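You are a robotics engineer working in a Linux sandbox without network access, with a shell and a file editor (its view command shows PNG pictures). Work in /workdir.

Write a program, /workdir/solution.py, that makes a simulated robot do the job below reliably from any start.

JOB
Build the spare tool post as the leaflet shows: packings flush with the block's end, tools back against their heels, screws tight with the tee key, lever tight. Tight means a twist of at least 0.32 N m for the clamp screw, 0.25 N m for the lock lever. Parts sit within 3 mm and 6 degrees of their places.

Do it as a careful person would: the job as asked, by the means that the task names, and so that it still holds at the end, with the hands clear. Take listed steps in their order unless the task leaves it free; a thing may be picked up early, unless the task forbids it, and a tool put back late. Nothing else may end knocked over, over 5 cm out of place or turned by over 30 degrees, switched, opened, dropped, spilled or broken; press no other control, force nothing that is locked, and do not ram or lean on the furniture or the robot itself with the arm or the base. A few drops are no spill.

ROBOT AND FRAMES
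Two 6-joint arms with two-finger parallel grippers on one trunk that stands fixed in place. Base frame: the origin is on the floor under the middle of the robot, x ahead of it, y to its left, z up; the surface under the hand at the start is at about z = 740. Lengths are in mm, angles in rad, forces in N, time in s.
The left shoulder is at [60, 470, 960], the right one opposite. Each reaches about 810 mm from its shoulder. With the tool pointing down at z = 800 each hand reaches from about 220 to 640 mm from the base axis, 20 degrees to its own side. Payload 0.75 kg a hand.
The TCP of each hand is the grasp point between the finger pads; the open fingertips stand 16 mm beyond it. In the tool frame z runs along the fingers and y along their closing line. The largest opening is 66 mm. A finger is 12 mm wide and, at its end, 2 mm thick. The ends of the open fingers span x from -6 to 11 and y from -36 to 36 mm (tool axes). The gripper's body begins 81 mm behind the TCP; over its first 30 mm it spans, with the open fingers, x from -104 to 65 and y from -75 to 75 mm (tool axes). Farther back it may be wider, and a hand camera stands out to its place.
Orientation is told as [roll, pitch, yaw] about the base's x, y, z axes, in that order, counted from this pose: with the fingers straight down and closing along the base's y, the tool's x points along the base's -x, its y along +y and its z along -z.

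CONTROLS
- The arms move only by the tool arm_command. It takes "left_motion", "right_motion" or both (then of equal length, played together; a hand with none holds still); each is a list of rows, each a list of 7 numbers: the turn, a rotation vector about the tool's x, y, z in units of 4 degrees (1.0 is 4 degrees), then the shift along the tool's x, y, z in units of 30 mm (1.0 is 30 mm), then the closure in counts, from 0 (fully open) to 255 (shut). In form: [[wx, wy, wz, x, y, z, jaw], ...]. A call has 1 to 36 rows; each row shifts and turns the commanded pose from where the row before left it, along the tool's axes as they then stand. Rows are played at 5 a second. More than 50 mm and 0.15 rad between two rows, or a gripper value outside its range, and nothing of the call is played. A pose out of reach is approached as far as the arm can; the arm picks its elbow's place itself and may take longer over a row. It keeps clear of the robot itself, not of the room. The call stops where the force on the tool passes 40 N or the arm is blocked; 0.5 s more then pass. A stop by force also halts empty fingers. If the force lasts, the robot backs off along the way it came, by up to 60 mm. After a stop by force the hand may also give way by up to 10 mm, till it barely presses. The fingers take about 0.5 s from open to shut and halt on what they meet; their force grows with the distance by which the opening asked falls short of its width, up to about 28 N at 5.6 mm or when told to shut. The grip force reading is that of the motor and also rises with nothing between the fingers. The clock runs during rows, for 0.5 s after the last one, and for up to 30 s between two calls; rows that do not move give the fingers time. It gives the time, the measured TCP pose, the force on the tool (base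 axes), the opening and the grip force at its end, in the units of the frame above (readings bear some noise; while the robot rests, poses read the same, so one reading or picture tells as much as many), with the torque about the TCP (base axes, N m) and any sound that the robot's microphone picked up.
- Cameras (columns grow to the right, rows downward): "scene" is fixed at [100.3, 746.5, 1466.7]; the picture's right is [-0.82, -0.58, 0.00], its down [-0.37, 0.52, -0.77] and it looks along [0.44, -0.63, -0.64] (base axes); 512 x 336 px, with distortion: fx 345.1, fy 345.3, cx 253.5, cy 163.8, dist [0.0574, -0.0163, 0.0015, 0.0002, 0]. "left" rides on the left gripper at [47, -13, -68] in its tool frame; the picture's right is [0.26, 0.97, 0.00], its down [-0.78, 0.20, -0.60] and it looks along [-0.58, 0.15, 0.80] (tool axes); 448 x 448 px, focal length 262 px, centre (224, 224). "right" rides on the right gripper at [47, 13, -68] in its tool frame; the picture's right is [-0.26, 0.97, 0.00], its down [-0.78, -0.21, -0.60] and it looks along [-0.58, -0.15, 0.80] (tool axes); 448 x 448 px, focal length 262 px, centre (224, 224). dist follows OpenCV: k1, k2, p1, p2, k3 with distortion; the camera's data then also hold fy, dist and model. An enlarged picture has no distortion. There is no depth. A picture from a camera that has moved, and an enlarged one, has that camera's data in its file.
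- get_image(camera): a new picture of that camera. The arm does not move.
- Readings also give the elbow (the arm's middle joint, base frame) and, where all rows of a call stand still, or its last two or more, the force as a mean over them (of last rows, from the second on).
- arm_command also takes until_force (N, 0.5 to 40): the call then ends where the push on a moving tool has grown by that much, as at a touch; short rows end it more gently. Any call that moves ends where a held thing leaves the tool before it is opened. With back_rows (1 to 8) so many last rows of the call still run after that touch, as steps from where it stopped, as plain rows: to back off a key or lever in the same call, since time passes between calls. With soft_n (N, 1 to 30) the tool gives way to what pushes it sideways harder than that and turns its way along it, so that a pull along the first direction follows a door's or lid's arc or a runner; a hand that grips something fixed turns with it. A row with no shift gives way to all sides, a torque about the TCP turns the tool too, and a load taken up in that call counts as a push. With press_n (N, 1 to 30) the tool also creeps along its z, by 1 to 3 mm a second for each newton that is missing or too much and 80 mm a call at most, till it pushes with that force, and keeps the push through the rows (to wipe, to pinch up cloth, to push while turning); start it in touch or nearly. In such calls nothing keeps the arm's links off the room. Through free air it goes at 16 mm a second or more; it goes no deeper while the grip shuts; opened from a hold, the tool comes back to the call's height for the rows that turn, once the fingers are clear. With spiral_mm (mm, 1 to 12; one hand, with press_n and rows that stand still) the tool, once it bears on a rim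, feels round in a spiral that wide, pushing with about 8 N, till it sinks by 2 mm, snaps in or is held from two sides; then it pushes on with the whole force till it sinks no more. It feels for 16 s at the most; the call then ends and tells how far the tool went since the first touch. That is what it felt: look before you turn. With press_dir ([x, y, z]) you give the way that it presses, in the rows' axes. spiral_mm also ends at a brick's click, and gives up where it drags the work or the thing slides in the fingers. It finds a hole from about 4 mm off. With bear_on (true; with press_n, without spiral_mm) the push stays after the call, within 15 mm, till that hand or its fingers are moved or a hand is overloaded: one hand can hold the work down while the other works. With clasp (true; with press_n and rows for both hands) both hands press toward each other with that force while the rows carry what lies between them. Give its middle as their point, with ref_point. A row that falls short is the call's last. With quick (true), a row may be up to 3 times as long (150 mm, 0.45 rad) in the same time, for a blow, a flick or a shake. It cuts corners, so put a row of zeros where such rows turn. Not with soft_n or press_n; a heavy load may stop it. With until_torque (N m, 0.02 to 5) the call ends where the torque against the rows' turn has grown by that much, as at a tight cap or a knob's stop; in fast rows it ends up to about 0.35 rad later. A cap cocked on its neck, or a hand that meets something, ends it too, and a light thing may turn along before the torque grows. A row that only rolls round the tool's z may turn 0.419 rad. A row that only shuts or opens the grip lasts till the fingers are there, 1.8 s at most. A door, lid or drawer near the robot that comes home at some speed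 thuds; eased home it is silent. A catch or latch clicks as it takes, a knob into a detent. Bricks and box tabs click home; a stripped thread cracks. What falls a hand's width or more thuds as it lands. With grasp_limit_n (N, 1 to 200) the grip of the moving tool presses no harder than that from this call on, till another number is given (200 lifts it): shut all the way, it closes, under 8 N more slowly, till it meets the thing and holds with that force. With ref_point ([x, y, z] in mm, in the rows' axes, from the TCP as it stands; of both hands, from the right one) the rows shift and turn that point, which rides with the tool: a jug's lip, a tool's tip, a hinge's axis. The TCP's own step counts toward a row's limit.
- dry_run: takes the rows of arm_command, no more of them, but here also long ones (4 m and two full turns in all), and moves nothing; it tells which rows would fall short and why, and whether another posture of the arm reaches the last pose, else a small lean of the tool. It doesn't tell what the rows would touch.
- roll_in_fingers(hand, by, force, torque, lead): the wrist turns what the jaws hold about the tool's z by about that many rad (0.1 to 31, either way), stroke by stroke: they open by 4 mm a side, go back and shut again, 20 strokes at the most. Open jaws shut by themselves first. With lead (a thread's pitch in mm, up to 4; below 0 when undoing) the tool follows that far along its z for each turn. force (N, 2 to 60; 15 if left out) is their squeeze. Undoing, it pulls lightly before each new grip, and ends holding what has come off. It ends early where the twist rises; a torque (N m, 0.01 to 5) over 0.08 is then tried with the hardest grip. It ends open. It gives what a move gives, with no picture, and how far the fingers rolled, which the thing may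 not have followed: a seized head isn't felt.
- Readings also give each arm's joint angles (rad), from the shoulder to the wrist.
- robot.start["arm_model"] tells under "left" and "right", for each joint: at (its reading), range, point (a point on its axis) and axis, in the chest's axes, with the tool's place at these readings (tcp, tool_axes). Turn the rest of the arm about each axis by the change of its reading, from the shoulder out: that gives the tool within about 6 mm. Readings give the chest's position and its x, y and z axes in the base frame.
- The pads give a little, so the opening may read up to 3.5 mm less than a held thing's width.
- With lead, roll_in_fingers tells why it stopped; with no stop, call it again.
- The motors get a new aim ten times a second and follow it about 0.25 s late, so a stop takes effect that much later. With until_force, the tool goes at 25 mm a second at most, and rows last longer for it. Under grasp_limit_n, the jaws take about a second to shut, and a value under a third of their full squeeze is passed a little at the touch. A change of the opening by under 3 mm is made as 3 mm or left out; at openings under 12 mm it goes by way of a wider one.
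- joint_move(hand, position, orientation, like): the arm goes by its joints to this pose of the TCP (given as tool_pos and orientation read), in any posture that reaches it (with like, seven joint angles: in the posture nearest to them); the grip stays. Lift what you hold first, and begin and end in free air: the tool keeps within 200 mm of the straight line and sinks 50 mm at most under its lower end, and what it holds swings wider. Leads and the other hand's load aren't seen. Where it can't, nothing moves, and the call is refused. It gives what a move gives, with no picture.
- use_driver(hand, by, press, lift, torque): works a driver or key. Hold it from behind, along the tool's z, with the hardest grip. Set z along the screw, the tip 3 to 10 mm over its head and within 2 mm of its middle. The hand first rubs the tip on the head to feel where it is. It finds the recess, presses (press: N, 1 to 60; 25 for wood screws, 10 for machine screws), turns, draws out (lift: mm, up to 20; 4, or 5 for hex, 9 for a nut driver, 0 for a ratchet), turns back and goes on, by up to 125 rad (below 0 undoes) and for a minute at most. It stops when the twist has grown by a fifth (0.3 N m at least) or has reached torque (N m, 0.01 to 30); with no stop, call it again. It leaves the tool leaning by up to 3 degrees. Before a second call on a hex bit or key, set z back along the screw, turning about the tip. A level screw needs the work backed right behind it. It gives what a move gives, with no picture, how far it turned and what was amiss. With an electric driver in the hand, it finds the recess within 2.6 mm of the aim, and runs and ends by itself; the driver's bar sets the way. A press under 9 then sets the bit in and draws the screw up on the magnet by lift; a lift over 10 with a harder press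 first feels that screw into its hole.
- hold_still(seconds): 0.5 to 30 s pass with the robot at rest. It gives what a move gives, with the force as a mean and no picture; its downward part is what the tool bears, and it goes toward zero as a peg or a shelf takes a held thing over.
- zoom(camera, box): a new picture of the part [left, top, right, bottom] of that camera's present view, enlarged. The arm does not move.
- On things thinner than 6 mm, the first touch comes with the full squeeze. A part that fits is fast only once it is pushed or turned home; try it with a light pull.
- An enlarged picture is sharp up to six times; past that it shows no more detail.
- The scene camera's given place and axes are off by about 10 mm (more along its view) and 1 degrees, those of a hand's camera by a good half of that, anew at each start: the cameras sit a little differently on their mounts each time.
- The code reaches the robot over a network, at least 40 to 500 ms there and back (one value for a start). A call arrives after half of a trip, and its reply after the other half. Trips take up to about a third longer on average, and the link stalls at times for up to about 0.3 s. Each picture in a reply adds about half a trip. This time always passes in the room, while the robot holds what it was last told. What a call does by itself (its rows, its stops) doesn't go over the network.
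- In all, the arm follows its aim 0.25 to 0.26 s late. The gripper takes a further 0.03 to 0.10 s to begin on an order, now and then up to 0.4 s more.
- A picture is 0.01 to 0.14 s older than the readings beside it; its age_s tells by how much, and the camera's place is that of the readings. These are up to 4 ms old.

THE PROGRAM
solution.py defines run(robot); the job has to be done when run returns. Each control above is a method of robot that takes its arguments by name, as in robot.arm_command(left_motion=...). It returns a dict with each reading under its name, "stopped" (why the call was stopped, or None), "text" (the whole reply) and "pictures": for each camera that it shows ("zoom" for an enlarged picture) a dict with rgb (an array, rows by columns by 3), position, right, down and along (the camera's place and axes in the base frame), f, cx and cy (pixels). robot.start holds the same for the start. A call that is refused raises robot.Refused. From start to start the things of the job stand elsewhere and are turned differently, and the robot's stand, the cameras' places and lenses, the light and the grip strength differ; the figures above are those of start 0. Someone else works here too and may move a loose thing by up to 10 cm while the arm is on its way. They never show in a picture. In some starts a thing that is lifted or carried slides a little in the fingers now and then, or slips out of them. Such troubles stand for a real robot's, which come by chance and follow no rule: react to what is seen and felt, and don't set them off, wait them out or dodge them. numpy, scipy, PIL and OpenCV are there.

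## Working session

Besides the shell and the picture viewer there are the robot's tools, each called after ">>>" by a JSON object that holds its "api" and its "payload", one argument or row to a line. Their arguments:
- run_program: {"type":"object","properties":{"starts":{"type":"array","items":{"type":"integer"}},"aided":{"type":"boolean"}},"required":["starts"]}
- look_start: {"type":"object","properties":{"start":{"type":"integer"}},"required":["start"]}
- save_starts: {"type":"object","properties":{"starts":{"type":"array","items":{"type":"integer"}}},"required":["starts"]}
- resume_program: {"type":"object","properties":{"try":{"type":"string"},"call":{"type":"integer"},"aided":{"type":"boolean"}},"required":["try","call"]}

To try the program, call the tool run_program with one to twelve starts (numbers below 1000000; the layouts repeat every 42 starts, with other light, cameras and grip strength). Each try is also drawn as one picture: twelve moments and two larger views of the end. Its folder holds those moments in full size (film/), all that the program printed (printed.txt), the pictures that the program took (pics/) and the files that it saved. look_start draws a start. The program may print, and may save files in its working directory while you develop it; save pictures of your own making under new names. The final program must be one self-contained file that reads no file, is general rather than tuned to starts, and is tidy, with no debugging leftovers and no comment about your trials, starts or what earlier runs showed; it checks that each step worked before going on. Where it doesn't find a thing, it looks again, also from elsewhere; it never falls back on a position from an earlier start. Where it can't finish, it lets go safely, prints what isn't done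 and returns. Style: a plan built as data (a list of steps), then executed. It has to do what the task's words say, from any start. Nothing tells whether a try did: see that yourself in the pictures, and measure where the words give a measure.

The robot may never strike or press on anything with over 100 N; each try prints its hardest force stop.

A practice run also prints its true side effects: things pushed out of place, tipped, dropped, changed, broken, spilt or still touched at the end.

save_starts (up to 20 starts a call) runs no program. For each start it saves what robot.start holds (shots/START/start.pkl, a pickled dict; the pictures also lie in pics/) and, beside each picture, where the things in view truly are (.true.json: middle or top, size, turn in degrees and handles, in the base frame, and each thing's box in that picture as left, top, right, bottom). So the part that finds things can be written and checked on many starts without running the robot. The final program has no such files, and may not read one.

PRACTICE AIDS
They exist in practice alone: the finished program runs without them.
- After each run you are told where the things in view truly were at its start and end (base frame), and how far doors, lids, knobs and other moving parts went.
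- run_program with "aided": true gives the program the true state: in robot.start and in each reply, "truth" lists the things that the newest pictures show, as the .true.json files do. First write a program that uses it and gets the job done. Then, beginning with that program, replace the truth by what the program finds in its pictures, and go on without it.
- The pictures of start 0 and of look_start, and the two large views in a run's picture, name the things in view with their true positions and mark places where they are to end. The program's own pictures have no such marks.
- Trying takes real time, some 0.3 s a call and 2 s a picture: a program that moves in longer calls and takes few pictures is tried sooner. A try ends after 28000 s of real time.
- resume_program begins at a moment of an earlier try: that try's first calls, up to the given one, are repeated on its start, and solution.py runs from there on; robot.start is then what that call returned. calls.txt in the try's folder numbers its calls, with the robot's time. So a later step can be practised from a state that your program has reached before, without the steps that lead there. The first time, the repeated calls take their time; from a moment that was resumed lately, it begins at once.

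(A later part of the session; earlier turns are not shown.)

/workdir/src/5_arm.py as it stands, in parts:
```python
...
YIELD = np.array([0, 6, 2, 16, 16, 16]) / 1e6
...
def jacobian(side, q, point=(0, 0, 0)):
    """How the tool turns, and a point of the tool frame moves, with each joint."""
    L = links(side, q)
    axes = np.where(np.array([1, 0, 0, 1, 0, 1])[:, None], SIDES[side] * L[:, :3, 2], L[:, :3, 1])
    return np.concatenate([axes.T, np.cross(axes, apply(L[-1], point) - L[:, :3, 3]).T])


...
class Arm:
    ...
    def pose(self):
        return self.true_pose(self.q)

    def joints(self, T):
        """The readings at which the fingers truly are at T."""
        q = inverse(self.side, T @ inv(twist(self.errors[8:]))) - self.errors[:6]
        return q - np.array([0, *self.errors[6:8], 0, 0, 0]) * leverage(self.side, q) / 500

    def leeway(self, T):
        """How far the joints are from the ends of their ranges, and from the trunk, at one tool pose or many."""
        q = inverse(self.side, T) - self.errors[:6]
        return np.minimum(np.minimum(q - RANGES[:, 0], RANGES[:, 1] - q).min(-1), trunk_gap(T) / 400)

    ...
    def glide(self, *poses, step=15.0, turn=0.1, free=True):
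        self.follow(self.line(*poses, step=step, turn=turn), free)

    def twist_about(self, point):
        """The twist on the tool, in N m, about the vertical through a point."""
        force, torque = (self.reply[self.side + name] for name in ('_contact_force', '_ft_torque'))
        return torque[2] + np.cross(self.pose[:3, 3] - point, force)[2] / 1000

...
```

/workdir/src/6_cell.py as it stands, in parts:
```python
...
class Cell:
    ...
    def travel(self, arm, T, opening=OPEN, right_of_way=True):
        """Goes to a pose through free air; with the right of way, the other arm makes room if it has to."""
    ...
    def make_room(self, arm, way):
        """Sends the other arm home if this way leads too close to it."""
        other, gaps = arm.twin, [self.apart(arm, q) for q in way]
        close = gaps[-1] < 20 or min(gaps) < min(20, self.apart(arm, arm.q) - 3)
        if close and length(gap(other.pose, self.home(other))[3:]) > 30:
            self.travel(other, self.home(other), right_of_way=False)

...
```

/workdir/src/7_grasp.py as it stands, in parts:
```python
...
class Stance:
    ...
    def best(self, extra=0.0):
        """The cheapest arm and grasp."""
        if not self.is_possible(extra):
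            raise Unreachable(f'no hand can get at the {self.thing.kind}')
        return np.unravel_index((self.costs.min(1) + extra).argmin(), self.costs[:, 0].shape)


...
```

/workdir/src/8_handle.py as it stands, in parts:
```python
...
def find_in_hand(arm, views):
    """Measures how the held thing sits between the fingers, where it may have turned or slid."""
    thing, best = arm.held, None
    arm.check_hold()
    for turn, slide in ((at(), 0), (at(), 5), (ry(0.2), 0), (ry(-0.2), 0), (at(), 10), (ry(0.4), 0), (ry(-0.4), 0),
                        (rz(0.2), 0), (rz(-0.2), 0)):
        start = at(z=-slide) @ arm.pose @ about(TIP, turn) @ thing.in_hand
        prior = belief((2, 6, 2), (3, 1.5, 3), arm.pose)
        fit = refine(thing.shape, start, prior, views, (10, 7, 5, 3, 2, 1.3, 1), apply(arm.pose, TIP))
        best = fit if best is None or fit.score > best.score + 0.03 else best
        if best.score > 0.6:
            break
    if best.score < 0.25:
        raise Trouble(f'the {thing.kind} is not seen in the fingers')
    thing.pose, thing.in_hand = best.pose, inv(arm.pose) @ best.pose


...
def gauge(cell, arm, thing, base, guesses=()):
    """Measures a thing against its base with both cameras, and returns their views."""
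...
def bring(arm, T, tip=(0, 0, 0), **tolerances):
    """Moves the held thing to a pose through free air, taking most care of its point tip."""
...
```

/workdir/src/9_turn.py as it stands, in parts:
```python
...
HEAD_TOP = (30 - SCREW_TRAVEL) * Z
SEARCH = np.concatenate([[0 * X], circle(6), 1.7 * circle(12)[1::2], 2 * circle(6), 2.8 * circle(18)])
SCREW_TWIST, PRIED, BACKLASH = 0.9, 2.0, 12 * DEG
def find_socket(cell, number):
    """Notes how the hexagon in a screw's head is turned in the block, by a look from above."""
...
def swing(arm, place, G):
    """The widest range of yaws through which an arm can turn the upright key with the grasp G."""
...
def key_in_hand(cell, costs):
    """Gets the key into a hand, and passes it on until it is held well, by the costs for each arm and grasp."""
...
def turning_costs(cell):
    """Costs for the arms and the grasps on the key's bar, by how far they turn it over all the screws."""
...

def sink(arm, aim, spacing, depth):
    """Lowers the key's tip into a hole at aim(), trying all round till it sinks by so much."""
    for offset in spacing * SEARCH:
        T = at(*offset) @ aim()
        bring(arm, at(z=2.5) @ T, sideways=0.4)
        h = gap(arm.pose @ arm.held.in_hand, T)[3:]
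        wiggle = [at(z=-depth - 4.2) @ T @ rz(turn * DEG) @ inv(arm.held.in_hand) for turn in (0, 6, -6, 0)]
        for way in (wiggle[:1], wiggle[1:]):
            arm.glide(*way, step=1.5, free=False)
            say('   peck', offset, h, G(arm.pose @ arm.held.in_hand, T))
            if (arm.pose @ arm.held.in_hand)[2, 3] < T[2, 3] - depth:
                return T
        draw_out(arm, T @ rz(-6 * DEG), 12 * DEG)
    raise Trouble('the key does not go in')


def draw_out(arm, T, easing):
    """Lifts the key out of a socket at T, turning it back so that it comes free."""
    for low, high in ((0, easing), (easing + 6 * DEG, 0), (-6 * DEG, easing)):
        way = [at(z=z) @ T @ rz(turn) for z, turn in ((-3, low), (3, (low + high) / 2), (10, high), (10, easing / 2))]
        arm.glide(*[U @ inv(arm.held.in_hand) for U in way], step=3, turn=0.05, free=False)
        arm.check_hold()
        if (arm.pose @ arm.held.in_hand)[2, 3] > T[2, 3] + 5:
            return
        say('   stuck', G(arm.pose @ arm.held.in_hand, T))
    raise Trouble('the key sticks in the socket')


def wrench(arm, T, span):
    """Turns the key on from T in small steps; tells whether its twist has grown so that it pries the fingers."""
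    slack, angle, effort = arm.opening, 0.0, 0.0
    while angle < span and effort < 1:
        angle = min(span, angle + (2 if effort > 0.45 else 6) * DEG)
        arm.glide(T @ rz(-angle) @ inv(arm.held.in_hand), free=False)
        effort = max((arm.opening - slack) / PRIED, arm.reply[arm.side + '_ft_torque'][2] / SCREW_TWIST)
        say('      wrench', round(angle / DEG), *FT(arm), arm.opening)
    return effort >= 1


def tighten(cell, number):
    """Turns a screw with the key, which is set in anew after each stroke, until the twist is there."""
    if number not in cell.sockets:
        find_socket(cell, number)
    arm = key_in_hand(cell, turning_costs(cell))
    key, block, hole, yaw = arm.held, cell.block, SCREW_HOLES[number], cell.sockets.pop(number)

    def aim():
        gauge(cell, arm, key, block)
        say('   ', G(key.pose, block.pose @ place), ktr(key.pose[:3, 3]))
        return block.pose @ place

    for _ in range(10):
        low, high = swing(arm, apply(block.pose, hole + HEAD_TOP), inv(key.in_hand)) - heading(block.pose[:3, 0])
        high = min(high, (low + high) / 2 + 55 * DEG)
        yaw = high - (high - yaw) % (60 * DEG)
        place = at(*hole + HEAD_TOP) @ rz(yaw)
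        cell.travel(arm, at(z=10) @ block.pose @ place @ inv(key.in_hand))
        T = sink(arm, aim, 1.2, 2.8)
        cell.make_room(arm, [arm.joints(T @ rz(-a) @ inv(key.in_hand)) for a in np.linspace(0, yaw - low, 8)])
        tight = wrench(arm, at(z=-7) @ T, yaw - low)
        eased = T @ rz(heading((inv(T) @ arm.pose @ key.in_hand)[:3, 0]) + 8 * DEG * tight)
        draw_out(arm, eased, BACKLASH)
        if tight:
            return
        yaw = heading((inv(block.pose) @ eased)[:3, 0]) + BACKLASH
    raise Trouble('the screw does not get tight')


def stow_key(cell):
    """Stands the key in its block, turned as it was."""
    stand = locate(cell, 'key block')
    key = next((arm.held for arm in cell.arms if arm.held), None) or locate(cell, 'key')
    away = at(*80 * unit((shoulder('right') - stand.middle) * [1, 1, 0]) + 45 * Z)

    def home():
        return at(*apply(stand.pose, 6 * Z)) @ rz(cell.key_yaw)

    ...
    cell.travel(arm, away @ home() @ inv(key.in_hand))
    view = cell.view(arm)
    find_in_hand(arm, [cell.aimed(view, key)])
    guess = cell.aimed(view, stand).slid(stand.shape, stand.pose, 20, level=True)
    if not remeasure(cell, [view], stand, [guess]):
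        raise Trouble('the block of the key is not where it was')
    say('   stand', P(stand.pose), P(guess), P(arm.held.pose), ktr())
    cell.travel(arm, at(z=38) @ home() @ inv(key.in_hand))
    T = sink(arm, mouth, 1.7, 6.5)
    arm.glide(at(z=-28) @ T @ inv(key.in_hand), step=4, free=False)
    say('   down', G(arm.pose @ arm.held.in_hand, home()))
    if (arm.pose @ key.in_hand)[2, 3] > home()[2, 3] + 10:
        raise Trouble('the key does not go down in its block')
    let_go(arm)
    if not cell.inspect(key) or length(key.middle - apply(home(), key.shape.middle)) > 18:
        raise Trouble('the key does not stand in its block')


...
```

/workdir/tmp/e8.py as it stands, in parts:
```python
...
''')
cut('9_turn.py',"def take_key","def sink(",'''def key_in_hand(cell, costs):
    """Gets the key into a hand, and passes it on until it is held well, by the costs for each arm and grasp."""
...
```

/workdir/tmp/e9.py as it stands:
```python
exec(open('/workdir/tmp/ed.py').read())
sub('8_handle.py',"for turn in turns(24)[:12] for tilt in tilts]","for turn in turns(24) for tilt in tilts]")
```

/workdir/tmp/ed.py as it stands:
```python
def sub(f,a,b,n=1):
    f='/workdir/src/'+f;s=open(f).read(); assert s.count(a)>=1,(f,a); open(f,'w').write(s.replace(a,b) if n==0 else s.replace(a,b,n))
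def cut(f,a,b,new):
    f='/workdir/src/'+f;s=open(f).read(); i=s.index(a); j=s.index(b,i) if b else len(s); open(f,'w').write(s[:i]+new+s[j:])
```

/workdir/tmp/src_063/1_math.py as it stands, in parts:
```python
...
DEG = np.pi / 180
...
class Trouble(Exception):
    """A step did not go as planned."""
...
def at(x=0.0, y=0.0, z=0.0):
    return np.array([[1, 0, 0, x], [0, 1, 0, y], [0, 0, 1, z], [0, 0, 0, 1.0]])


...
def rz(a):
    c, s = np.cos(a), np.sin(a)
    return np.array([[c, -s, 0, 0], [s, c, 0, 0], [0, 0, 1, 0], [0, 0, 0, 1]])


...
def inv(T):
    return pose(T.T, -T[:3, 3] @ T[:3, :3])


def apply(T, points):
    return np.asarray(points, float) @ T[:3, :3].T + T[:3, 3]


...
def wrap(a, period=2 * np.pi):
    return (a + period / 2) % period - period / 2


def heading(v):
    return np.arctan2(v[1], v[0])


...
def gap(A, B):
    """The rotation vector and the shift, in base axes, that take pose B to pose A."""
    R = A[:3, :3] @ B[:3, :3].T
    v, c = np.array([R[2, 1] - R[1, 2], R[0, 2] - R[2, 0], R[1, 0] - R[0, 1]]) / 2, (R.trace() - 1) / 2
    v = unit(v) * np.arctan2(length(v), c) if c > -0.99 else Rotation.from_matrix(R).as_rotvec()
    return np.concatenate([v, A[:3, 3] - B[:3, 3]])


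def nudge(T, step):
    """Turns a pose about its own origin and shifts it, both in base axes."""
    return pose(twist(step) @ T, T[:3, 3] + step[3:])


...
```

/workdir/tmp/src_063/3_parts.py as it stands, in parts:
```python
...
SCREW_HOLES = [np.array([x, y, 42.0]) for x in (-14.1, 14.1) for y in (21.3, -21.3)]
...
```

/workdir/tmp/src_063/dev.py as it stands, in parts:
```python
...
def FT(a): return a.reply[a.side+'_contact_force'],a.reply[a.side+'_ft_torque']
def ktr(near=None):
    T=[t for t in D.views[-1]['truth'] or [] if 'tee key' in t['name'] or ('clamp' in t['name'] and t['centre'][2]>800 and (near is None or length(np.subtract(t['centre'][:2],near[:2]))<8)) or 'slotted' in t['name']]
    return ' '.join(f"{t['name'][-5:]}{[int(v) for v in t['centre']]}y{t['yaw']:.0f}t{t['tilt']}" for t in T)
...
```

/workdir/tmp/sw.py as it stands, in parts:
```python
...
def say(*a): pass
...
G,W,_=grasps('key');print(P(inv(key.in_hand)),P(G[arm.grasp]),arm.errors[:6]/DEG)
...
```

```bash
cd /workdir; cat src/9_zplan.py src/1_math.py src/3_parts.py
```

```text
# ---------------------------------------------------------------- the steps of the job

def calibrate(cell):
    cell.sightings.clear()
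    for arm in cell.arms:
        cell.find_fingers(arm)
        cell.travel(arm, cell.home(arm))
    for arm in cell.arms:
        cell.calibrate(arm)


def bring_within_reach(cell):
    """Moves the parts that the finished post would shield from both hands."""
    block = cell.slide.pose @ at(z=8)
    post = [Thing('block', block), Thing('collar', block @ at(z=42))]
    post += [Thing(kind, block @ place @ on) for place in PACKING_PLACES
             for kind, on in (('packing', at()), ('tool', ON_PACKING))]
    for thing in cell.standing():
        if thing.kind in PINCHES and thing.kind != 'key' and length(thing.middle - cell.slide.middle) < 260:
            everything, cell.things = cell.things, [t for t in cell.things if t.kind not in PINCHES] + post
            stances = (Stance(cell, thing, thing.pose, skew=skew * DEG) for skew in (0, 28, -28, 56, -56))
            shielded = not any(stance.is_possible() for stance in stances)
            cell.things = everything
            if shielded and cell.inspect(thing):
                move_aside(cell, thing)


def put_on_stud(cell, kind, base, height, hovers):
    seat, thing = cell.slide.pose @ at(z=height), locate(cell, kind)
    for _ in range(3):
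        thing.pose = thing.pose @ max(SYMMETRIES[kind], key=lambda turn: np.trace((thing.pose @ turn)[:3, :3]))
        if length(gap(thing.pose, seat) * [0, 0, 25, 1, 1, 1]) < 4:
            thing.mounted = True
            return
        thing = thread_on(cell, thing, cell.all(base)[0], seat, hovers)
    raise Trouble(f'the {kind} is not on its seat')


def put_in_slot(cell, kind, slot):
    if kind == 'tool' and ('tool', slot) not in cell.fitted:
        put_in_slot(cell, 'packing', slot)
    if (kind, slot) not in cell.fitted:
        slide_in(cell, kind, slot, *ENTRIES[kind, slot])
    set_right(cell, slot, 1.1)


def put_in_screw(cell, number):
    if ('screw', number) in cell.fitted:
        examine(cell, cell.fitted['screw', number], cell.block)
    else:
        start_thread(cell, 'screw', number, cell.block, SCREW_HOLES[number], LEAD_IN)
    run_down(cell, cell.fitted['screw', number], SCREW_HOLES[number])


def put_on_lever(cell):
    if ('lever', 0) in cell.fitted:
        lever = cell.fitted['lever', 0]
        examine(cell, lever, cell.slide, [lever.pose @ turn for turn in turns(18)])
    else:
        start_thread(cell, 'lever', 0, cell.slide, STUD_TOP * Z, LEVER_LEAD_IN)
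    run_lever_down(cell, cell.fitted['lever', 0])


def tighten_lever(cell):
    put_on_lever(cell)
    if not any(pull_lever(cell, cell.fitted['lever', 0]) for _ in range(12)):
        raise Trouble('the lever does not get tight')


def clear_hands(cell):
    for arm in cell.arms:
        cell.travel(arm, cell.home(arm))


ENTRIES = {('packing', 0): (0, 0, 4), ('packing', 1): (17, 17, 3), ('tool', 0): (2.8, -0.4, 2.3), ('tool', 1): (2.8, 0, 2.3)}
PLAN = [
    ('calibrate the arms on the slide', calibrate),
    ('find the parts', Cell.survey),
    ('bring the parts within reach', bring_within_reach),
    ('put the sleeve on', put_on_stud, 'sleeve', 'slide', 0, [STUD_TOP + 3]),
    ('put the ring on', put_on_stud, 'ring', 'sleeve', 0, [STUD_TOP + 4, 51]),
    ('put the block on', put_on_stud, 'block', 'sleeve', 8, [96, 44]),
    *[(f'put {kind} {slot + 1} in', put_in_slot, kind, slot) for kind, slot in ENTRIES],
    *[(f'run screw {number + 1} down', put_in_screw, number) for number in range(4)],
    *[(f'check slot {slot + 1}', set_right, slot, 1.9) for slot in (0, 1)],
    *[(f'look at the socket of screw {number + 1}', find_socket, number) for number in range(4)],
    *[(f'tighten screw {number + 1}', tighten, number) for number in range(4)],
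    ('put the key back', stow_key),
    ('square the block', square_block),
    ('put the collar on', put_on_stud, 'collar', 'slide', 50.3, [STUD_TOP - 47]),
    ('put the washer on', put_on_stud, 'washer', 'slide', 78.6, [STUD_TOP - 75]),
    ('run the lever down', put_on_lever),
    ('tighten the lever', tighten_lever),
    ('take the hands away', clear_hands),
]
ATTEMPTS = 4


def back_out(cell, arm):
    """Frees a hand, and what it holds, from whatever they are close to."""
    arm.rows = []
    if not arm.held:
        arm.grip(arm.opening + 6 * (arm.jaw > 250 and arm.opening > 2))
    if arm.clearance(arm.pose, arm.opening, cell.obstacles()) < 8:
        way_out = at(z=LOOK) @ arm.pose if arm.way_out is None else arm.way_out
        arm.glide(way_out if arm.held else arm.pose @ at(z=-LOOK), step=6, free=False)


def lay_down(cell, arm):
    """Lays the held thing on the table: as it is meant to rest if the grasp allows that, else as it is held."""
    thing, points = arm.held, cell.obstacles()
    as_held = resting(thing.kind, pose(arm.pose @ thing.in_hand))
    for places in ([T @ turn for T in resting_poses(cell, thing) for turn in SYMMETRIES.get(thing.kind, turns(1))],
                   [at(*spot) @ turn @ as_held for spot in free_spots(cell, thing) for turn in turns(12)]):
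        tools = np.array(places) @ inv(thing.in_hand)
        costs = strain(arm, [tools, at(z=30) @ tools])
        for T in tools[costs.argsort()[:min(100, (costs < np.inf).sum())]]:
            if room(gripper_shape(round(arm.width + SPARE)), T, points) > 0.5:
                cell.travel(arm, at(z=30) @ T)
                arm.glide(T, step=6, free=False)
                return let_go(arm)
    raise Trouble(f'there is no place to lay the {thing.kind} down')


def recover(cell, keep_key):
    """Brings both arms back to where any step can begin."""
    for arm in cell.arms:
        if arm.held and arm.held.mounted or arm.held and arm.held is arm.twin.held:
            let_go(arm)
        back_out(cell, arm)
    for arm in cell.arms:
        if arm.held and arm.held.kind != 'key':
            lay_down(cell, arm)
        elif arm.held and not keep_key:
            stow_key(cell)
    for arm in cell.arms:
        if not arm.held:
            cell.travel(arm, cell.home(arm))


def attempt(action, *arguments):
    """Tells whether an action went through; prints the reason if not."""
    try:
        action(*arguments)
        return True
    except Exception as trouble:
        print(f'{trouble}')
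        say('   TROUBLE', traceback.format_exc())
        return False


def release(cell):
    for arm in cell.arms:
        if arm.held:
            arm.rows = []
            let_go(arm)


def execute(cell, plan):
    for number, (name, action, *arguments) in enumerate(plan):
        say('#####', name)
        for tries_left in reversed(range(ATTEMPTS)):
            if attempt(action, cell, *arguments):
                break
            if not any(attempt(recover, cell, tries_left > 0) for _ in range(3)):
                attempt(release, cell)
                attempt(recover, cell, False)
        else:
            print('Not done:', '; '.join(step[0] for step in plan[number:]))
            return
        keep(cell, PLAN.index(plan[number]))
    print('The tool post is built.')


def run(robot):
    execute(Cell(robot), PLAN)
"""Builds the spare tool post as its leaflet shows.

The hand cameras find every thing by fitting a model of its edges to the pictures.  The bolted
slide serves as the gauge that the arms are calibrated on.  Poses are 4 x 4 matrices in the base
frame, lengths are in mm and angles in rad.
"""
import contextlib
import functools
import itertools
from dataclasses import dataclass, field

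import cv2
import numpy as np
from scipy.optimize import least_squares
from scipy.spatial import ConvexHull, KDTree
from scipy.spatial.transform import Rotation

DEG = np.pi / 180
TABLE = 740.0
X, Y, Z = np.eye(3)


class Trouble(Exception):
    """A step did not go as planned."""


class Stop(Trouble):
    """An arm met a force or a torque that ended its move."""


class Unreachable(Trouble):
    """No hand can get at a thing."""


class Missing(Trouble):
    """A thing is not seen where it should be."""


class Slip(Trouble):
    """The fingers lost what they held."""


# ---------------------------------------------------------------- rigid motions

def at(x=0.0, y=0.0, z=0.0):
    return np.array([[1, 0, 0, x], [0, 1, 0, y], [0, 0, 1, z], [0, 0, 0, 1.0]])


def rx(a):
    c, s = np.cos(a), np.sin(a)
    return np.array([[1, 0, 0, 0], [0, c, -s, 0], [0, s, c, 0], [0, 0, 0, 1]])


def ry(a):
    c, s = np.cos(a), np.sin(a)
    return np.array([[c, 0, s, 0], [0, 1, 0, 0], [-s, 0, c, 0], [0, 0, 0, 1]])


def rz(a):
    c, s = np.cos(a), np.sin(a)
    return np.array([[c, -s, 0, 0], [s, c, 0, 0], [0, 0, 1, 0], [0, 0, 0, 1]])


def pose(axes, place=(0, 0, 0)):
    T = at(*place)
    T[:3, :3] = axes[:3, :3]
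    return T


def twist(step):
    """The pose given by a rotation vector followed by a shift."""
    return pose(cv2.Rodrigues(np.array(step[:3], float))[0], step[3:])


def inv(T):
    return pose(T.T, -T[:3, 3] @ T[:3, :3])


def apply(T, points):
    return np.asarray(points, float) @ T[:3, :3].T + T[:3, 3]


def length(v):
    return np.linalg.norm(v, axis=-1)


def unit(v):
    return v / (length(v)[..., None] + 1e-12)


def wrap(a, period=2 * np.pi):
    return (a + period / 2) % period - period / 2


def heading(v):
    return np.arctan2(v[1], v[0])


def lean(T):
    """The angle between a pose's z and the vertical."""
    return np.arccos(np.clip(T[2, 2], -1, 1))


def gap(A, B):
    """The rotation vector and the shift, in base axes, that take pose B to pose A."""
    R = A[:3, :3] @ B[:3, :3].T
    v, c = np.array([R[2, 1] - R[1, 2], R[0, 2] - R[2, 0], R[1, 0] - R[0, 1]]) / 2, (R.trace() - 1) / 2
    v = unit(v) * np.arctan2(length(v), c) if c > -0.99 else Rotation.from_matrix(R).as_rotvec()
    return np.concatenate([v, A[:3, 3] - B[:3, 3]])


def nudge(T, step):
    """Turns a pose about its own origin and shifts it, both in base axes."""
    return pose(twist(step) @ T, T[:3, 3] + step[3:])


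def about(point, T):
    """The turn T, made about a point."""
    return at(*point) @ T @ at(*-np.asarray(point, float))


def turns(n):
    return [rz(2 * np.pi * k / n) for k in range(n)]


def swept(T, angles):
    """The motions that turn clockwise about a pose's z by these angles."""
    return [T @ rz(-angle) @ inv(T) for angle in angles]


def along(z, place=(0, 0, 0)):
    """A pose whose z points along the given direction."""
    z = unit(np.asarray(z, float))
    x = unit(np.cross(Y if abs(z[1]) < 0.9 else X, z))
    return pose(np.stack([x, np.cross(z, x), z], 1), place)


def between(A, B, step=15.0, turn=0.1):
    """Poses on the straight way from A (left out) to B."""
    d = gap(B, A)
    n = int(max(length(d[3:]) / step, length(d[:3]) / turn)) + 1
    return [nudge(A, d * k / n) for k in range(1, n + 1)]


def belief(degrees, mm, axes=np.eye(4)):
    """The information matrix of a pose known to within these spreads along the given axes."""
    spread = np.concatenate([DEG * np.ones(3) * degrees, np.ones(3) * mm])
    R = np.kron(np.eye(2), axes[:3, :3])
    return R @ np.diag(spread ** -2.0) @ R.T


# ---------------------------------------------------------------- the things of the job

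STUD_TOP = 96.7
SLIDE_HEIGHT = 53.6
PIN = np.array([-19.0, 0, 0])
PACKING_PLACES = [rz(turn) @ at(-13, 21.3, 9.7) for turn in (0, np.pi)]
ON_PACKING = at(16, 0, 5)
HANDLE = at(10, 0, 21.5) @ ry(-19 * DEG)
SCREW_HOLES = [np.array([x, y, 42.0]) for x in (-14.1, 14.1) for y in (21.3, -21.3)]


def slide_shape():
    s = Shape().box((-36, -108, -25), (36, 42, 0)).box((-29, -116.3, -46.1), (29, 47.4, -25))
    s.box((-62.2, -130.4, -SLIDE_HEIGHT), (62.2, 62.2, -46.1))
    s.rod((0, 0, 0), (0, 0, STUD_TOP - 0.8), 4.76, rims=[0]).rim((0, 0, STUD_TOP), 4)
    s.rod(PIN, PIN + 14 * Z, 3, rims=[0]).rim(PIN + 15 * Z, 2.3)
    s.rod((0, -118.8, -13), (0, -130.8, -13), 17).rod((0, -130.8, -13), (0, -140, -13), 24.4)
    for x, y in itertools.product((-50.3, 50.3), (50.4, -118.8)):
        s.rod((x, y, -46.1), (x, y, -40.6), 6.2)
    return s.hull(list(itertools.product((-22, 22), (-140, -166), (-35, 9))))


def block_shape():
    s = Shape().box((-26, -28, 0), (26, 28, 9.7)).box((-26, -28, 31.3), (26, 28, 42))
    s.box((-26, -14.5, 9.7), (26, 14.5, 31.3), edges='xz').rim((0, 0, 42), 10.3)
    for hole in SCREW_HOLES:
        s.rim(hole, 4.7)
    return s


def with_nose(s):
    s.prism([(35.4, 6), (48.8, 6), (45.8, 1.4), (35.4, -2.8)], 9.4, 12)
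    return s.prism([(35.4, 6), (48, 6), (45, 1.2), (35.4, -5.6)], 1.9, 9.4)


def lever_shape():
    s = Shape().rod((0, 0, 0), (0, 0, 27.6), 15).rim((0, 0, 18.2), 15).rim((0, 0, 0), 6.5)
    s.hull(np.concatenate([15 * circle(16) + 27.6 * Z, 10.5 * circle(16) + 30.9 * Z])).rim(30.9 * Z, 10.5)
    return s.rod(*apply(HANDLE, [0 * X, 62 * X]), 4.4, rims=[])


def key_shape():
    s, hexagon = Shape().rounded_box((-36, -7, 89.5), (36, 7, 106), 3.2, 'red'), 3.46 * circle(6)
    for corner in hexagon:
        s.line(corner, corner + 89.5 * Z)
    return s.line(*hexagon, hexagon[0]).hull(np.concatenate([hexagon, hexagon + 89.5 * Z]))


def screw_block_shape():
    s = Shape().box((-85, -22, 0), (85, 22, 22), 'wood')
    for x in (-66, -22, 22, 66):
        s.rim((x, 0, 22), 4.5)
    return s


SHAPES = {
    'slide': slide_shape(),
    'sleeve': Shape().rod((0, 0, 0), (0, 0, 48), 9, 'bronze').rim(48 * Z, 6.24),
    'ring': Shape().rod((0, 0, 0), (0, 0, 8), 27).rim(8 * Z, 10.3).rim(PIN + 8 * Z, 4.9),
    'block': block_shape(),
    'packing': Shape().box((-39, -6, 0), (39, 6, 5), 'brass').box((-39, -6, 5), (-32, 6, 17), 'brass'),
    'tool': with_nose(Shape().box((-48, -6, 0), (-17.5, 6, 12), 'green').box((-17.5, -6, 0), (35.4, 6, 12))),
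    'screw': Shape().rod(22 * Z, 30 * Z, 6.5, 'dark').rod((0, 0, 0), 22 * Z, 3.7, 'dark', [0]).rim(30 * Z, 3.5),
    'collar': Shape().rod((0, 0, 0), (0, 0, 28), 12).rim(28 * Z, 6.4),
    'washer': Shape().rod((0, 0, 0), (0, 0, 5), 14, 'brass').rim(5 * Z, 6.4),
    'lever': lever_shape(),
    'key': key_shape(),
    'key block': Shape().box((-32, -32, 0), (32, 32, 34), 'wood').rim(34 * Z, 4.5),
    'peg': Shape().box((-22, -22, 0), (22, 22, 11.7), 'wood').rod(11.7 * Z, 20 * Z, 8, 'wood', rims=[]),
    'screw block': screw_block_shape(),
    'rest': (Shape().box((-42, -22, 0), (42, -12.4, 14)).box((-42, 12.4, 0), (42, 22, 14))
             .box((-42, -12.4, 0), (42, 12.4, 5.4))),
    'leaflet': (Shape().box((-96, -210, 0), (96, 210, 3))
                .hull([(x + d, y, z) for x, z in ((-96, 0), (-10, 265)) for y in (-210, 210) for d in (0, 8)])),
}
PIN_HOLE = Shape().rim(PIN + 8 * Z, 4.9)
NOSE = with_nose(Shape().box((-48, -6, 0), (35.4, 6, 12), edges=''))


def resting(kind, turn, raised=0.0):
    """A way to lie on the table, with the shape's middle over the origin."""
    corners = apply(turn, SHAPES[kind].corners)
    return at(*-apply(turn, SHAPES[kind].middle)[:2], raised - corners[:, 2].min()) @ turn


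UPRIGHT, QUARTER = np.eye(4), np.pi / 2
LIES = {kind: [resting(kind, *way) for way in ways] for kind, ways in {
    'leaflet': [[UPRIGHT]], 'screw block': [[UPRIGHT]], 'key block': [[UPRIGHT]], 'peg': [[UPRIGHT]],
    'block': [[UPRIGHT], [ry(QUARTER)], [rx(QUARTER)], [rx(np.pi)]],
    'ring': [[UPRIGHT]], 'rest': [[UPRIGHT]],
    'key': [[UPRIGHT, 6], [rx(QUARTER + 2 * DEG)]],
    'tool': [[UPRIGHT], [ry(-QUARTER)]],
    'lever': [[ry(9 * DEG) @ rx(QUARTER)], [ry(9 * DEG) @ rx(-QUARTER)], [UPRIGHT], [ry(-11 * DEG) @ rx(np.pi)]],
    'packing': [[UPRIGHT], [rx(QUARTER)], [rx(-QUARTER)], [UPRIGHT, 7], [ry(0.3)], [ry(-0.3)],
                [ry(9.5 * DEG) @ rx(np.pi)], [ry(-QUARTER)]],
    'sleeve': [[UPRIGHT], [ry(QUARTER)]],
    'collar': [[UPRIGHT], [ry(QUARTER)]],
    'washer': [[UPRIGHT, 20], [UPRIGHT]],
    'screw': [[ry(83 * DEG)], [UPRIGHT, 6]],
}.items()}
ONLY_AFTER_A_FALL = {'block': (1, 2, 3), 'tool': (1,), 'lever': (3,), 'packing': (6, 7)}
COUNTS = {'packing': 2, 'tool': 2, 'screw': 4}
WEIGHTS = {'block': 5.7, 'lever': 1.7, 'ring': 1.2, 'tool': 1.0}


# ---------------------------------------------------------------- the gripper, in its tool frame

TIP = np.array([2.9, 0, 16.0])
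FINGER = [[(8, 0, 16), (-2.1, 0, 16), (7.5, 2.2, 16), (-2.1, 2.2, 16),
           (17, 4.9, -30), (-18.5, 4.5, -30), (17, 21.8, -30), (-18.5, 21.8, -30)],
          [(17, 4.9, -30), (-18.5, 4.5, -30), (17, 21.8, -30), (-18.5, 21.8, -30)]
          + list(itertools.product((29, -25), (6, 24), (-45, -55)))
          + list(itertools.product((17, -22), (6, 26), [-81]))]
FINGER_EDGES = [[(16.53, 4.95, -30), (7.98, 0, 16), (-2.11, 0, 16), (-23.67, 5.88, -45)],
                [(7.51, 2.18, 16), (16.96, 21.79, -30)],
                [(8.27, 4.95, -35), (1.26, 1.98, -1.43), (-13.58, 5.88, -45)]]
BODY = [((-28, -75, -116), (28, 75, -81)), ((-30, -30, -215), (30, 30, -116)),
        ((-104, -28, -175), (-28, 28, -98)), ((28, -27, -92), (66, 27, -62))]
HAND_BALLS = np.array([(-45, 0, -135, 75), (0, 45, -100, 45), (0, -45, -100, 45), (40, 0, -77, 40),
                       (0, 0, -50, 55), (0, 0, -5, 40)])
OPEN = 66.0


def both_fingers(corners, opening):
    return [(np.array(corners) + opening / 2 * Y) * [1, side, 1] for side in (-1, 1)]


@functools.lru_cache(None)
def finger_shape(opening):
    s = Shape()
    for piece in FINGER:
        for corners in both_fingers(piece, opening):
            s.hull(corners)
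    return s


@functools.lru_cache(None)
def gripper_shape(opening):
    s = Shape()
    s.solids += finger_shape(opening).solids
    for low, high in BODY:
        s.box(low, high)
    return s


def finger_outline(opening):
    s = Shape()
    for edge in FINGER_EDGES:
        for corners in both_fingers(edge, opening):
            s.line(*corners)
    return s


def tool_axes(azimuth, tilt=0.0, roll=0.0):
    """The fingers point down, then tilt so that they point toward the azimuth; the camera is behind them."""
    return rz(azimuth) @ ry(np.pi - tilt) @ rz(roll)
```

```bash
cd /workdir; ls runs | tail -14; for r in runs/063*; do echo $r; grep -E "peck|#####.*(tighten screw|key back)|wrench" $r/log.txt | awk '{ if ($3=="peck") printf "p"; else if ($3=="wrench") printf "."; else printf " | "} END {print ""}'; done; cat tmp/ed.py
```

```text
062_start91
062_start94
062_start95
062_start96
063_start126
063_start128
063_start129
063_start131
063_start133
063_start134
063_start136
063_start138
063_start140
063_start142
runs/063_start126

runs/063_start128
 | p............... | p............. | pp............ | pp.............. | p
runs/063_start129

runs/063_start131
 | p............ | p............... | pp............. | p........... | p
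runs/063_start133

runs/063_start134
 | pp........... | p.............. | p.............. | ppppppp............ | p
runs/063_start136
 | p..........pppppppppp.... | ppp............ | p............. | p........... | 
runs/063_start138
 | pp............. | pppppppp............ | ppppppp...............ppppppppppppppppppppppp... |  | pp........p...pp...pppppppppppp...p...p...p...pppppppp........ | pp.............pp............p.............p........... | p
runs/063_start140

runs/063_start142

def sub(f,a,b,n=1):
    f='/workdir/src/'+f;s=open(f).read(); assert s.count(a)>=1,(f,a); open(f,'w').write(s.replace(a,b) if n==0 else s.replace(a,b,n))
def cut(f,a,b,new):
    f='/workdir/src/'+f;s=open(f).read(); i=s.index(a); j=s.index(b,i) if b else len(s); open(f,'w').write(s[:i]+new+s[j:])
```

```bash
cd /workdir; grep -n "tighten screw 3" -A45 runs/063_start138/log.txt | grep -v wrench | cut -c1-260 | head -50
```

```text
347:1470  3215s ##### tighten screw 3
348-1470  3215s    spans [75. 35.]
349-1473  3221s   gauge [[('slide', 0.0, 0), ('block', np.float64(0.78), 134), ('block', 0.0, 0), ('key', np.float64(0.8), 215)], [('slide', np.float64(0.86), 108), ('block', np.float64(0.78), 134), ('block', np.float64(0.78), 134), ('key', np.float64(0.8), 21
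350-1473  3221s     (rot [ 0.37 -0.09  1.35] mm [0.34 1.56 9.54]) block[560, 29, 823]y85t0 screw[576, 49, 844]y146t0 e key[576, 51, 922]y177t0
351-1476  3228s    peck [0. 0. 0.] [-0.13  0.17  2.63] (rot [ 0.02 -0.93  0.09] mm [ 3.37 -0.53  0.3 ])
352-1477  3231s    peck [0. 0. 0.] [-0.13  0.17  2.63] (rot [-0.22 -0.74 -0.05] mm [ 1.62 -2.05  0.33])
353-1480  3235s   gauge [[('slide', 0.0, 0), ('block', np.float64(0.79), 134), ('block', 0.0, 0), ('key', np.float64(0.79), 213)], [('slide', np.float64(0.84), 107), ('block', np.float64(0.79), 134), ('block', np.float64(0.8), 134), ('key', np.float64(0.79), 2
354-1480  3235s     (rot [-0.37  0.45  0.14] mm [ 0.02 -0.46 11.07]) block[560, 29, 823]y86t0 screw[576, 49, 844]y147t0 e key[576, 49, 923]y175t1
355-1487  3248s    peck [1.2 0.  0. ] [-0.3   0.78  2.12] (rot [-0.25 -0.83  0.21] mm [ 3.36 -0.3   0.36])
356-1488  3252s    peck [1.2 0.  0. ] [-0.3   0.78  2.12] (rot [-0.22 -0.79  0.05] mm [ 2.89 -0.64  0.59])
357-1491  3256s   gauge [[('slide', 0.0, 0), ('block', np.float64(0.79), 134), ('block', 0.0, 0), ('key', np.float64(0.78), 240)], [('slide', np.float64(0.86), 107), ('block', np.float64(0.79), 134), ('block', np.float64(0.79), 134), ('key', np.float64(0.78), 
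358-1491  3256s     (rot [-0.13  0.1  -0.18] mm [ 1.3  -1.18 11.34]) block[560, 29, 823]y86t0 screw[576, 49, 844]y147t0 e key[577, 48, 923]y175t0
359-1498  3269s    peck [0.6  1.04 0.  ] [-0.05  0.07  2.64] (rot [ 0.08 -1.12 -0.41] mm [ 3.2  -0.09  0.47])
360-1499  3272s    peck [0.6  1.04 0.  ] [-0.05  0.07  2.64] (rot [-0.01 -0.86 -0.36] mm [ 2.72 -0.6   0.36])
361-1502  3276s   gauge [[('slide', 0.0, 0), ('block', np.float64(0.79), 134), ('block', 0.0, 0), ('key', np.float64(0.59), 240), ('key', np.float64(0.63), 198)], [('slide', np.float64(0.85), 106), ('block', np.float64(0.79), 134), ('block', np.float64(0.79), 
362-1502  3276s     (rot [-0.82  0.93 -1.13] mm [-0.82  1.34  4.  ]) block[560, 29, 823]y86t0 screw[576, 49, 844]y147t0 e key[576, 52, 920]y175t1
363-1508  3288s    peck [-0.6   1.04  0.  ] [-0.08  0.65  1.76] (rot [ 0.07 -0.24 -0.24] mm [ 0.27  0.62 -3.71])
379-1527  3324s   gauge [[('slide', 0.0, 0), ('block', np.float64(0.79), 134), ('block', 0.0, 0), ('key', np.float64(0.8), 194)], [('slide', np.float64(0.87), 106), ('block', np.float64(0.79), 134), ('block', np.float64(0.79), 134), ('key', np.float64(0.8), 19
380-1527  3324s     (rot [1.29 1.14 0.71] mm [-4.02  3.64 14.59]) block[560, 29, 823]y86t0 screw[576, 49, 844]y147t0 e key[573, 52, 927]y163t1
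381-1531  3332s    peck [0. 0. 0.] [ 0.36 -0.1   2.27] (rot [ 0.04 -0.65 -0.27] mm [ 0.49 -0.54 -1.  ])
382-1532  3336s    peck [0. 0. 0.] [ 0.36 -0.1   2.27] (rot [-0.23 -0.49 -0.29] mm [ 0.77 -0.65 -1.  ])
383-1535  3340s   gauge [[('slide', 0.0, 0), ('block', np.float64(0.78), 134), ('block', 0.0, 0), ('key', np.float64(0.79), 209)], [('slide', np.float64(0.86), 106), ('block', np.float64(0.78), 134), ('block', np.float64(0.78), 134), ('key', np.float64(0.79), 
384-1535  3340s     (rot [-0.25 -0.16 -0.44] mm [0.15 0.64 8.59]) block[560, 29, 823]y86t0 screw[576, 49, 844]y147t0 e key[576, 50, 920]y162t1
385-1540  3349s    peck [1.2 0.  0. ] [-0.08 -0.13  2.51] (rot [-0.11 -0.82 -0.24] mm [ 1.9  -0.37  0.31])
386-1541  3353s    peck [1.2 0.  0. ] [-0.08 -0.13  2.51] (rot [-0.06 -0.94 -0.33] mm [ 2.47 -1.5   0.45])
387-1544  3357s   gauge [[('slide', 0.0, 0), ('block', np.float64(0.78), 134), ('block', 0.0, 0), ('key', np.float64(0.79), 192)], [('slide', np.float64(0.86), 106), ('block', np.float64(0.78), 134), ('block', np.float64(0.79), 134), ('key', np.float64(0.79), 
388-1544  3357s     (rot [1.01 0.71 0.67] mm [-0.4   3.27  8.03]) block[560, 29, 823]y86t0 screw[576, 49, 844]y147t0 e key[576, 52, 920]y163t1
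389-1550  3368s    peck [0.6  1.04 0.  ] [0.26 0.3  2.33] (rot [ 0.   -1.08 -0.44] mm [ 2.67 -0.79  0.08])
390-1551  3372s    peck [0.6  1.04 0.  ] [0.26 0.3  2.33] (rot [-0.11 -0.42 -0.34] mm [-0.55 -1.7  -1.04])
391-1554  3375s   gauge [[('slide', 0.0, 0), ('block', np.float64(0.79), 134), ('block', 0.0, 0), ('key', np.float64(0.79), 193)], [('slide', np.float64(0.85), 106), ('block', np.float64(0.79), 134), ('block', np.float64(0.79), 134), ('key', np.float64(0.79), 
392-1554  3375s     (rot [-0.19 -0.3  -0.22] mm [ 0.31 -1.08 10.63]) block[560, 29, 823]y86t0 screw[576, 49, 844]y147t0 e key[576, 49, 923]y162t1
```

```bash
cd /workdir; cat > tmp/e1.py <<'EOF'
import sys; sys.path.insert(0,'tmp')
from ed import *
sub('8_handle.py',"fit.score > best.score + 0.03","fit.score > best.score + 0.08")
cut('9_turn.py',"def sink(","def draw_out(",'''def sink(arm, aim, offsets, wiggle, depth):
    """Tries the key's tip in a hole at aim() and all round it; returns the pose from which it sank by so much."""
    for offset in offsets:
        T, grasp = at(*offset) @ aim(), inv(arm.held.in_hand)
        bring(arm, at(z=2.5) @ T, sideways=0.4)
        h = gap(arm.pose @ arm.held.in_hand, T)[3:]
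        way, push = [T @ grasp], (depth + 4.2) * arm.yielding(arm.held.in_hand[:3, 3])
        for U in (T @ rz(turn * DEG) for turn in wiggle):
            if arm.leeway(U @ grasp) > -0.04:
                arm.glide(*way, nudge(U, push) @ grasp, step=1.5, free=False)
                say('   peck', offset, h, G(arm.pose @ arm.held.in_hand, T))
                if (arm.pose @ arm.held.in_hand)[2, 3] < T[2, 3] - depth:
                    return U
                way = []
        draw_out(arm, T @ rz(-6 * DEG), 12 * DEG)


''')
sub('5_arm.py','''    def twist_about(''','''    def yielding(self, point):
        """The step of the command that presses a point of the tool 1 mm straight down on what bears it."""
        J = jacobian(self.side, self.q, point)
        step = J @ (YIELD * J[5])
        return -step / step[5]

    def twist_about(''')
cut('9_turn.py',"def wrench(","def stow_key(",'''def wrench(arm, T, span):
    """Turns the key on from T in small steps, until its twist pries the fingers; tells how far it has come to that."""
    slack, angle, effort = arm.opening, 0.0, 0.0
    while angle < span and effort < 1:
        angle = min(span, angle + (2 if effort > 0.45 else 6) * DEG)
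        arm.glide(T @ rz(-angle) @ inv(arm.held.in_hand), free=False)
        effort = max((arm.opening - slack) / PRIED, arm.reply[arm.side + '_ft_torque'][2] / SCREW_TWIST)
        say('      wrench', round(angle / DEG), *FT(arm), arm.opening)
    return effort


def tighten(cell, number):
    """Turns a screw with the key, which is set in anew after each stroke, until the twist is there."""
    block, head = cell.block, SCREW_HOLES[number] + HEAD_TOP

    def aim():
        gauge(cell, arm, key, block)
        say('   ', G(key.pose, block.pose @ place), ktr(key.pose[:3, 3]))
        return block.pose @ place

    def yaw_of(T):
        return heading((inv(block.pose) @ T)[:3, 0])

    for _ in range(8):
        if number not in cell.sockets:
            find_socket(cell, number)
        arm = key_in_hand(cell, turning_costs(cell))
        key = arm.held
        low, high = swing(arm, apply(block.pose, head), inv(key.in_hand)) - heading(block.pose[:3, 0])
        high = min(high, (low + high) / 2 + 55 * DEG)
        place = at(*head) @ rz(high - (high - cell.sockets.pop(number)) % (60 * DEG))
        cell.travel(arm, at(z=10) @ block.pose @ place @ inv(key.in_hand))
        T = sink(arm, aim, 1.2 * SEARCH[:13], (0, 7, -7, 15), 2.8)
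        if T is None:
            continue
        span = wrap(yaw_of(T) - low - np.pi / 2) + np.pi / 2
        cell.make_room(arm, [arm.joints(T @ rz(-a) @ inv(key.in_hand)) for a in np.linspace(0, span, 8)])
        effort = wrench(arm, at(z=-7) @ T, span)
        say('   stroke', round(span / DEG), round((high - low) / DEG), round(effort, 2))
        eased = T @ rz(heading((inv(T) @ arm.pose @ key.in_hand)[:3, 0]) + 8 * DEG * min(effort, 1))
        draw_out(arm, eased, BACKLASH)
        if effort >= (1 if high - low > 84 * DEG else 0.6):
            return
        if effort > 0.3:
            cell.sockets[number] = yaw_of(eased) + BACKLASH
    raise Trouble('the screw does not get tight')


''')
sub('9_turn.py',"""    T = sink(arm, mouth, 1.7, 6.5)
""","""    T = sink(arm, mouth, 1.7 * SEARCH, (0, 6, 0), 6.5)
    if T is None:
        raise Trouble('the key does not go into its block')
""")
sub('../exp/full.py','4300','5200')
EOF
python tmp/e1.py; cat tmp/sw.py | head -40; grep -n "tighten screw 4" -A75 runs/063_start138/log.txt | cut -c1-170 | grep -v gauge | head -5
```

```text
exec(open('/workdir/tmp/g.py').read())
def say(*a): pass
c=state('063_start138',20);arm=c.arms[0];key=arm.held
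G,W,_=grasps('key');print(P(inv(key.in_hand)),P(G[arm.grasp]),arm.errors[:6]/DEG)
for h in SCREW_HOLES:
    place=apply(c.block.pose,h+HEAD_TOP)
    for nm,H in (('real',inv(key.in_hand)),('plan',G[arm.grasp])):
        T=at(*place)@np.array([rz(a*DEG) for a in range(70,230,10)])@H
        q=inverse('left',T)-arm.errors[:6]
        print(place.round(),nm,swing(arm,place,H)/DEG);print('  q3',q[:,2]);print('  q5',q[:,4]);print('  q2',q[:,1])
def spans(run,margin):
    c=state(run,19);heads=apply(c.slide.pose,np.add(SCREW_HOLES,HEAD_TOP+3*Z));RANGES[4,0]=margin
    out=[]
    for arm in c.arms:
        best={}
        for g in np.flatnonzero(W==14):
            s=min(np.ptp(swing(arm,hd,G[g])) for hd in heads)/DEG;t=round(180-lean(G[g])/DEG);best[t]=max(best.get(t,0),round(s))
        out.append({k:v for k,v in sorted(best.items()) if v>30})
    print(run,c.slide.pose[:2,3].round(),margin,out)
for run in ('063_start138','063_start136','063_start131','063_start128'):
    for m in (0.2,0.27,0.12): spans(run,m)
550:1859  3980s ##### tighten screw 4
551-1859  3980s    spans [75. 35.]
553-1862  3985s     (rot [-0.06 -0.68  1.47] mm [3.59 1.13 6.07]) block[560, 29, 823]y86t0 screw[572, 7, 845]y84t0 e key[575, 9, 917]y172t1
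554-1867  3995s    peck [0. 0. 0.] [-0.29 -0.26  2.32] (rot [-0.39 -0.69  0.04] mm [ 2.19 -0.17  1.9 ])
555-1868  3998s    peck [0. 0. 0.] [-0.29 -0.26  2.32] (rot [-0.18 -0.37  0.04] mm [ 0.18 -0.31 -3.01])
```

```bash
cd /workdir; grep -E "wrench|#####.*tighten screw" runs/063_start138/log.txt | sed 's/\[/ /g; s/\]/ /g' | awk '{ if ($3=="wrench") { if ($4+0<last) printf "\n"; last=$4+0; printf "%s:%.2f/%s ", $4,$10,$11} else {printf "\n%s\n",$0; last=0} }' | cut -c1-300; echo; grep -iE "screw|clamp" runs/063_start138/printed.txt | head; ls runs/063_start138
```

```text
1362  2974s ##### tighten screw 1
6:0.13/13.0 12:0.03/13.0 18:0.30/13.0 24:0.05/13.2 30:0.22/13.5 36:0.46/14.0 38:0.50/14.2 40:0.57/14.2 42:0.40/14.2 44:0.36/14.2 46:0.78/14.5 48:0.55/14.5 50:1.00/15.2 
1418  3107s ##### tighten screw 2
6:0.16/13.0 12:0.15/13.0 18:0.11/13.0 24:0.17/13.2 30:0.33/13.5 36:0.37/14.2 38:0.43/14.2 40:0.56/14.2 42:0.70/14.5 44:0.37/14.5 46:0.69/14.5 48:0.97/15.0 
1470  3215s ##### tighten screw 3
6:-0.15/13.0 12:-0.16/13.0 18:0.02/13.0 24:-0.15/13.0 30:-0.01/13.0 36:0.00/13.0 42:-0.03/13.0 48:0.08/13.0 54:0.18/13.0 60:-0.07/13.0 66:-0.14/13.0 72:-0.02/13.0 78:0.10/13.0 84:0.05/13.0 86:-0.01/13.0 
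6:-0.22/13.0 12:-0.14/13.0 18:-0.07/13.0 
    tight = wrench(arm, at(z=-7) @ T, yaw - low)

  File "solution.py", line 2185, in wrench
6:-0.05/13.0 12:0.12/13.0 18:-0.09/13.0 24:0.36/13.0 30:0.43/13.2 32:0.43/13.5 34:0.47/13.5 35:0.05/13.8 
6:0.24/13.0 12:0.20/13.5 12:0.08/13.8 
6:0.25/13.0 12:0.39/13.5 12:0.10/13.5 
6:-0.11/13.0 12:0.26/13.5 12:0.05/13.5 
6:0.15/13.0 12:0.48/13.5 13:0.33/13.5 
6:-0.08/13.0 12:0.05/13.5 13:0.42/13.5 
6:0.06/13.0 12:0.40/13.5 17:0.33/14.0 
6:-0.01/13.0 12:0.25/13.8 18:0.50/14.2 20:0.47/14.2 22:0.53/14.5 24:0.68/14.5 26:0.41/14.5 28:0.72/15.2 
1859  3980s ##### tighten screw 4
6:0.03/13.0 12:0.07/13.0 18:-0.01/13.0 24:-0.04/13.0 30:-0.05/13.0 36:-0.03/13.0 42:-0.02/13.0 48:0.00/13.0 54:-0.04/13.0 60:0.17/13.0 66:-0.02/13.0 72:-0.11/13.0 76:-0.01/13.0 
6:-0.10/13.0 12:-0.05/13.0 18:-0.09/13.0 24:-0.03/13.0 30:0.03/13.0 36:0.10/13.0 42:-0.01/13.0 48:0.08/13.0 54:0.16/13.0 60:0.15/13.0 66:0.13/13.0 72:-0.14/13.0 
6:0.06/13.0 12:-0.12/13.0 18:0.02/13.0 24:-0.04/13.0 30:0.01/13.0 36:-0.01/13.0 42:0.07/13.0 48:-0.06/13.0 54:-0.02/13.0 60:-0.16/13.0 66:0.09/13.0 72:0.01/13.0 72:0.01/13.0 
6:-0.13/13.0 12:0.27/13.0 18:0.35/13.2 24:0.31/13.8 30:0.53/14.2 32:0.53/14.5 34:0.59/14.5 36:0.61/14.5 38:0.49/14.5 40:0.69/14.5 42:1.01/15.2 

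calls.txt
film
film.png
log.pkl
log.txt
moves.pkl
pics
printed.txt
solution.py
state_0.pkl
state_1.pkl
state_10.pkl
state_11.pkl
state_12.pkl
state_13.pkl
state_14.pkl
state_15.pkl
state_16.pkl
state_17.pkl
state_18.pkl
state_19.pkl
state_2.pkl
state_20.pkl
state_21.pkl
state_22.pkl
state_23.pkl
state_24.pkl
state_25.pkl
state_3.pkl
state_4.pkl
state_5.pkl
state_6.pkl
state_7.pkl
state_8.pkl
state_9.pkl
views.bin
```

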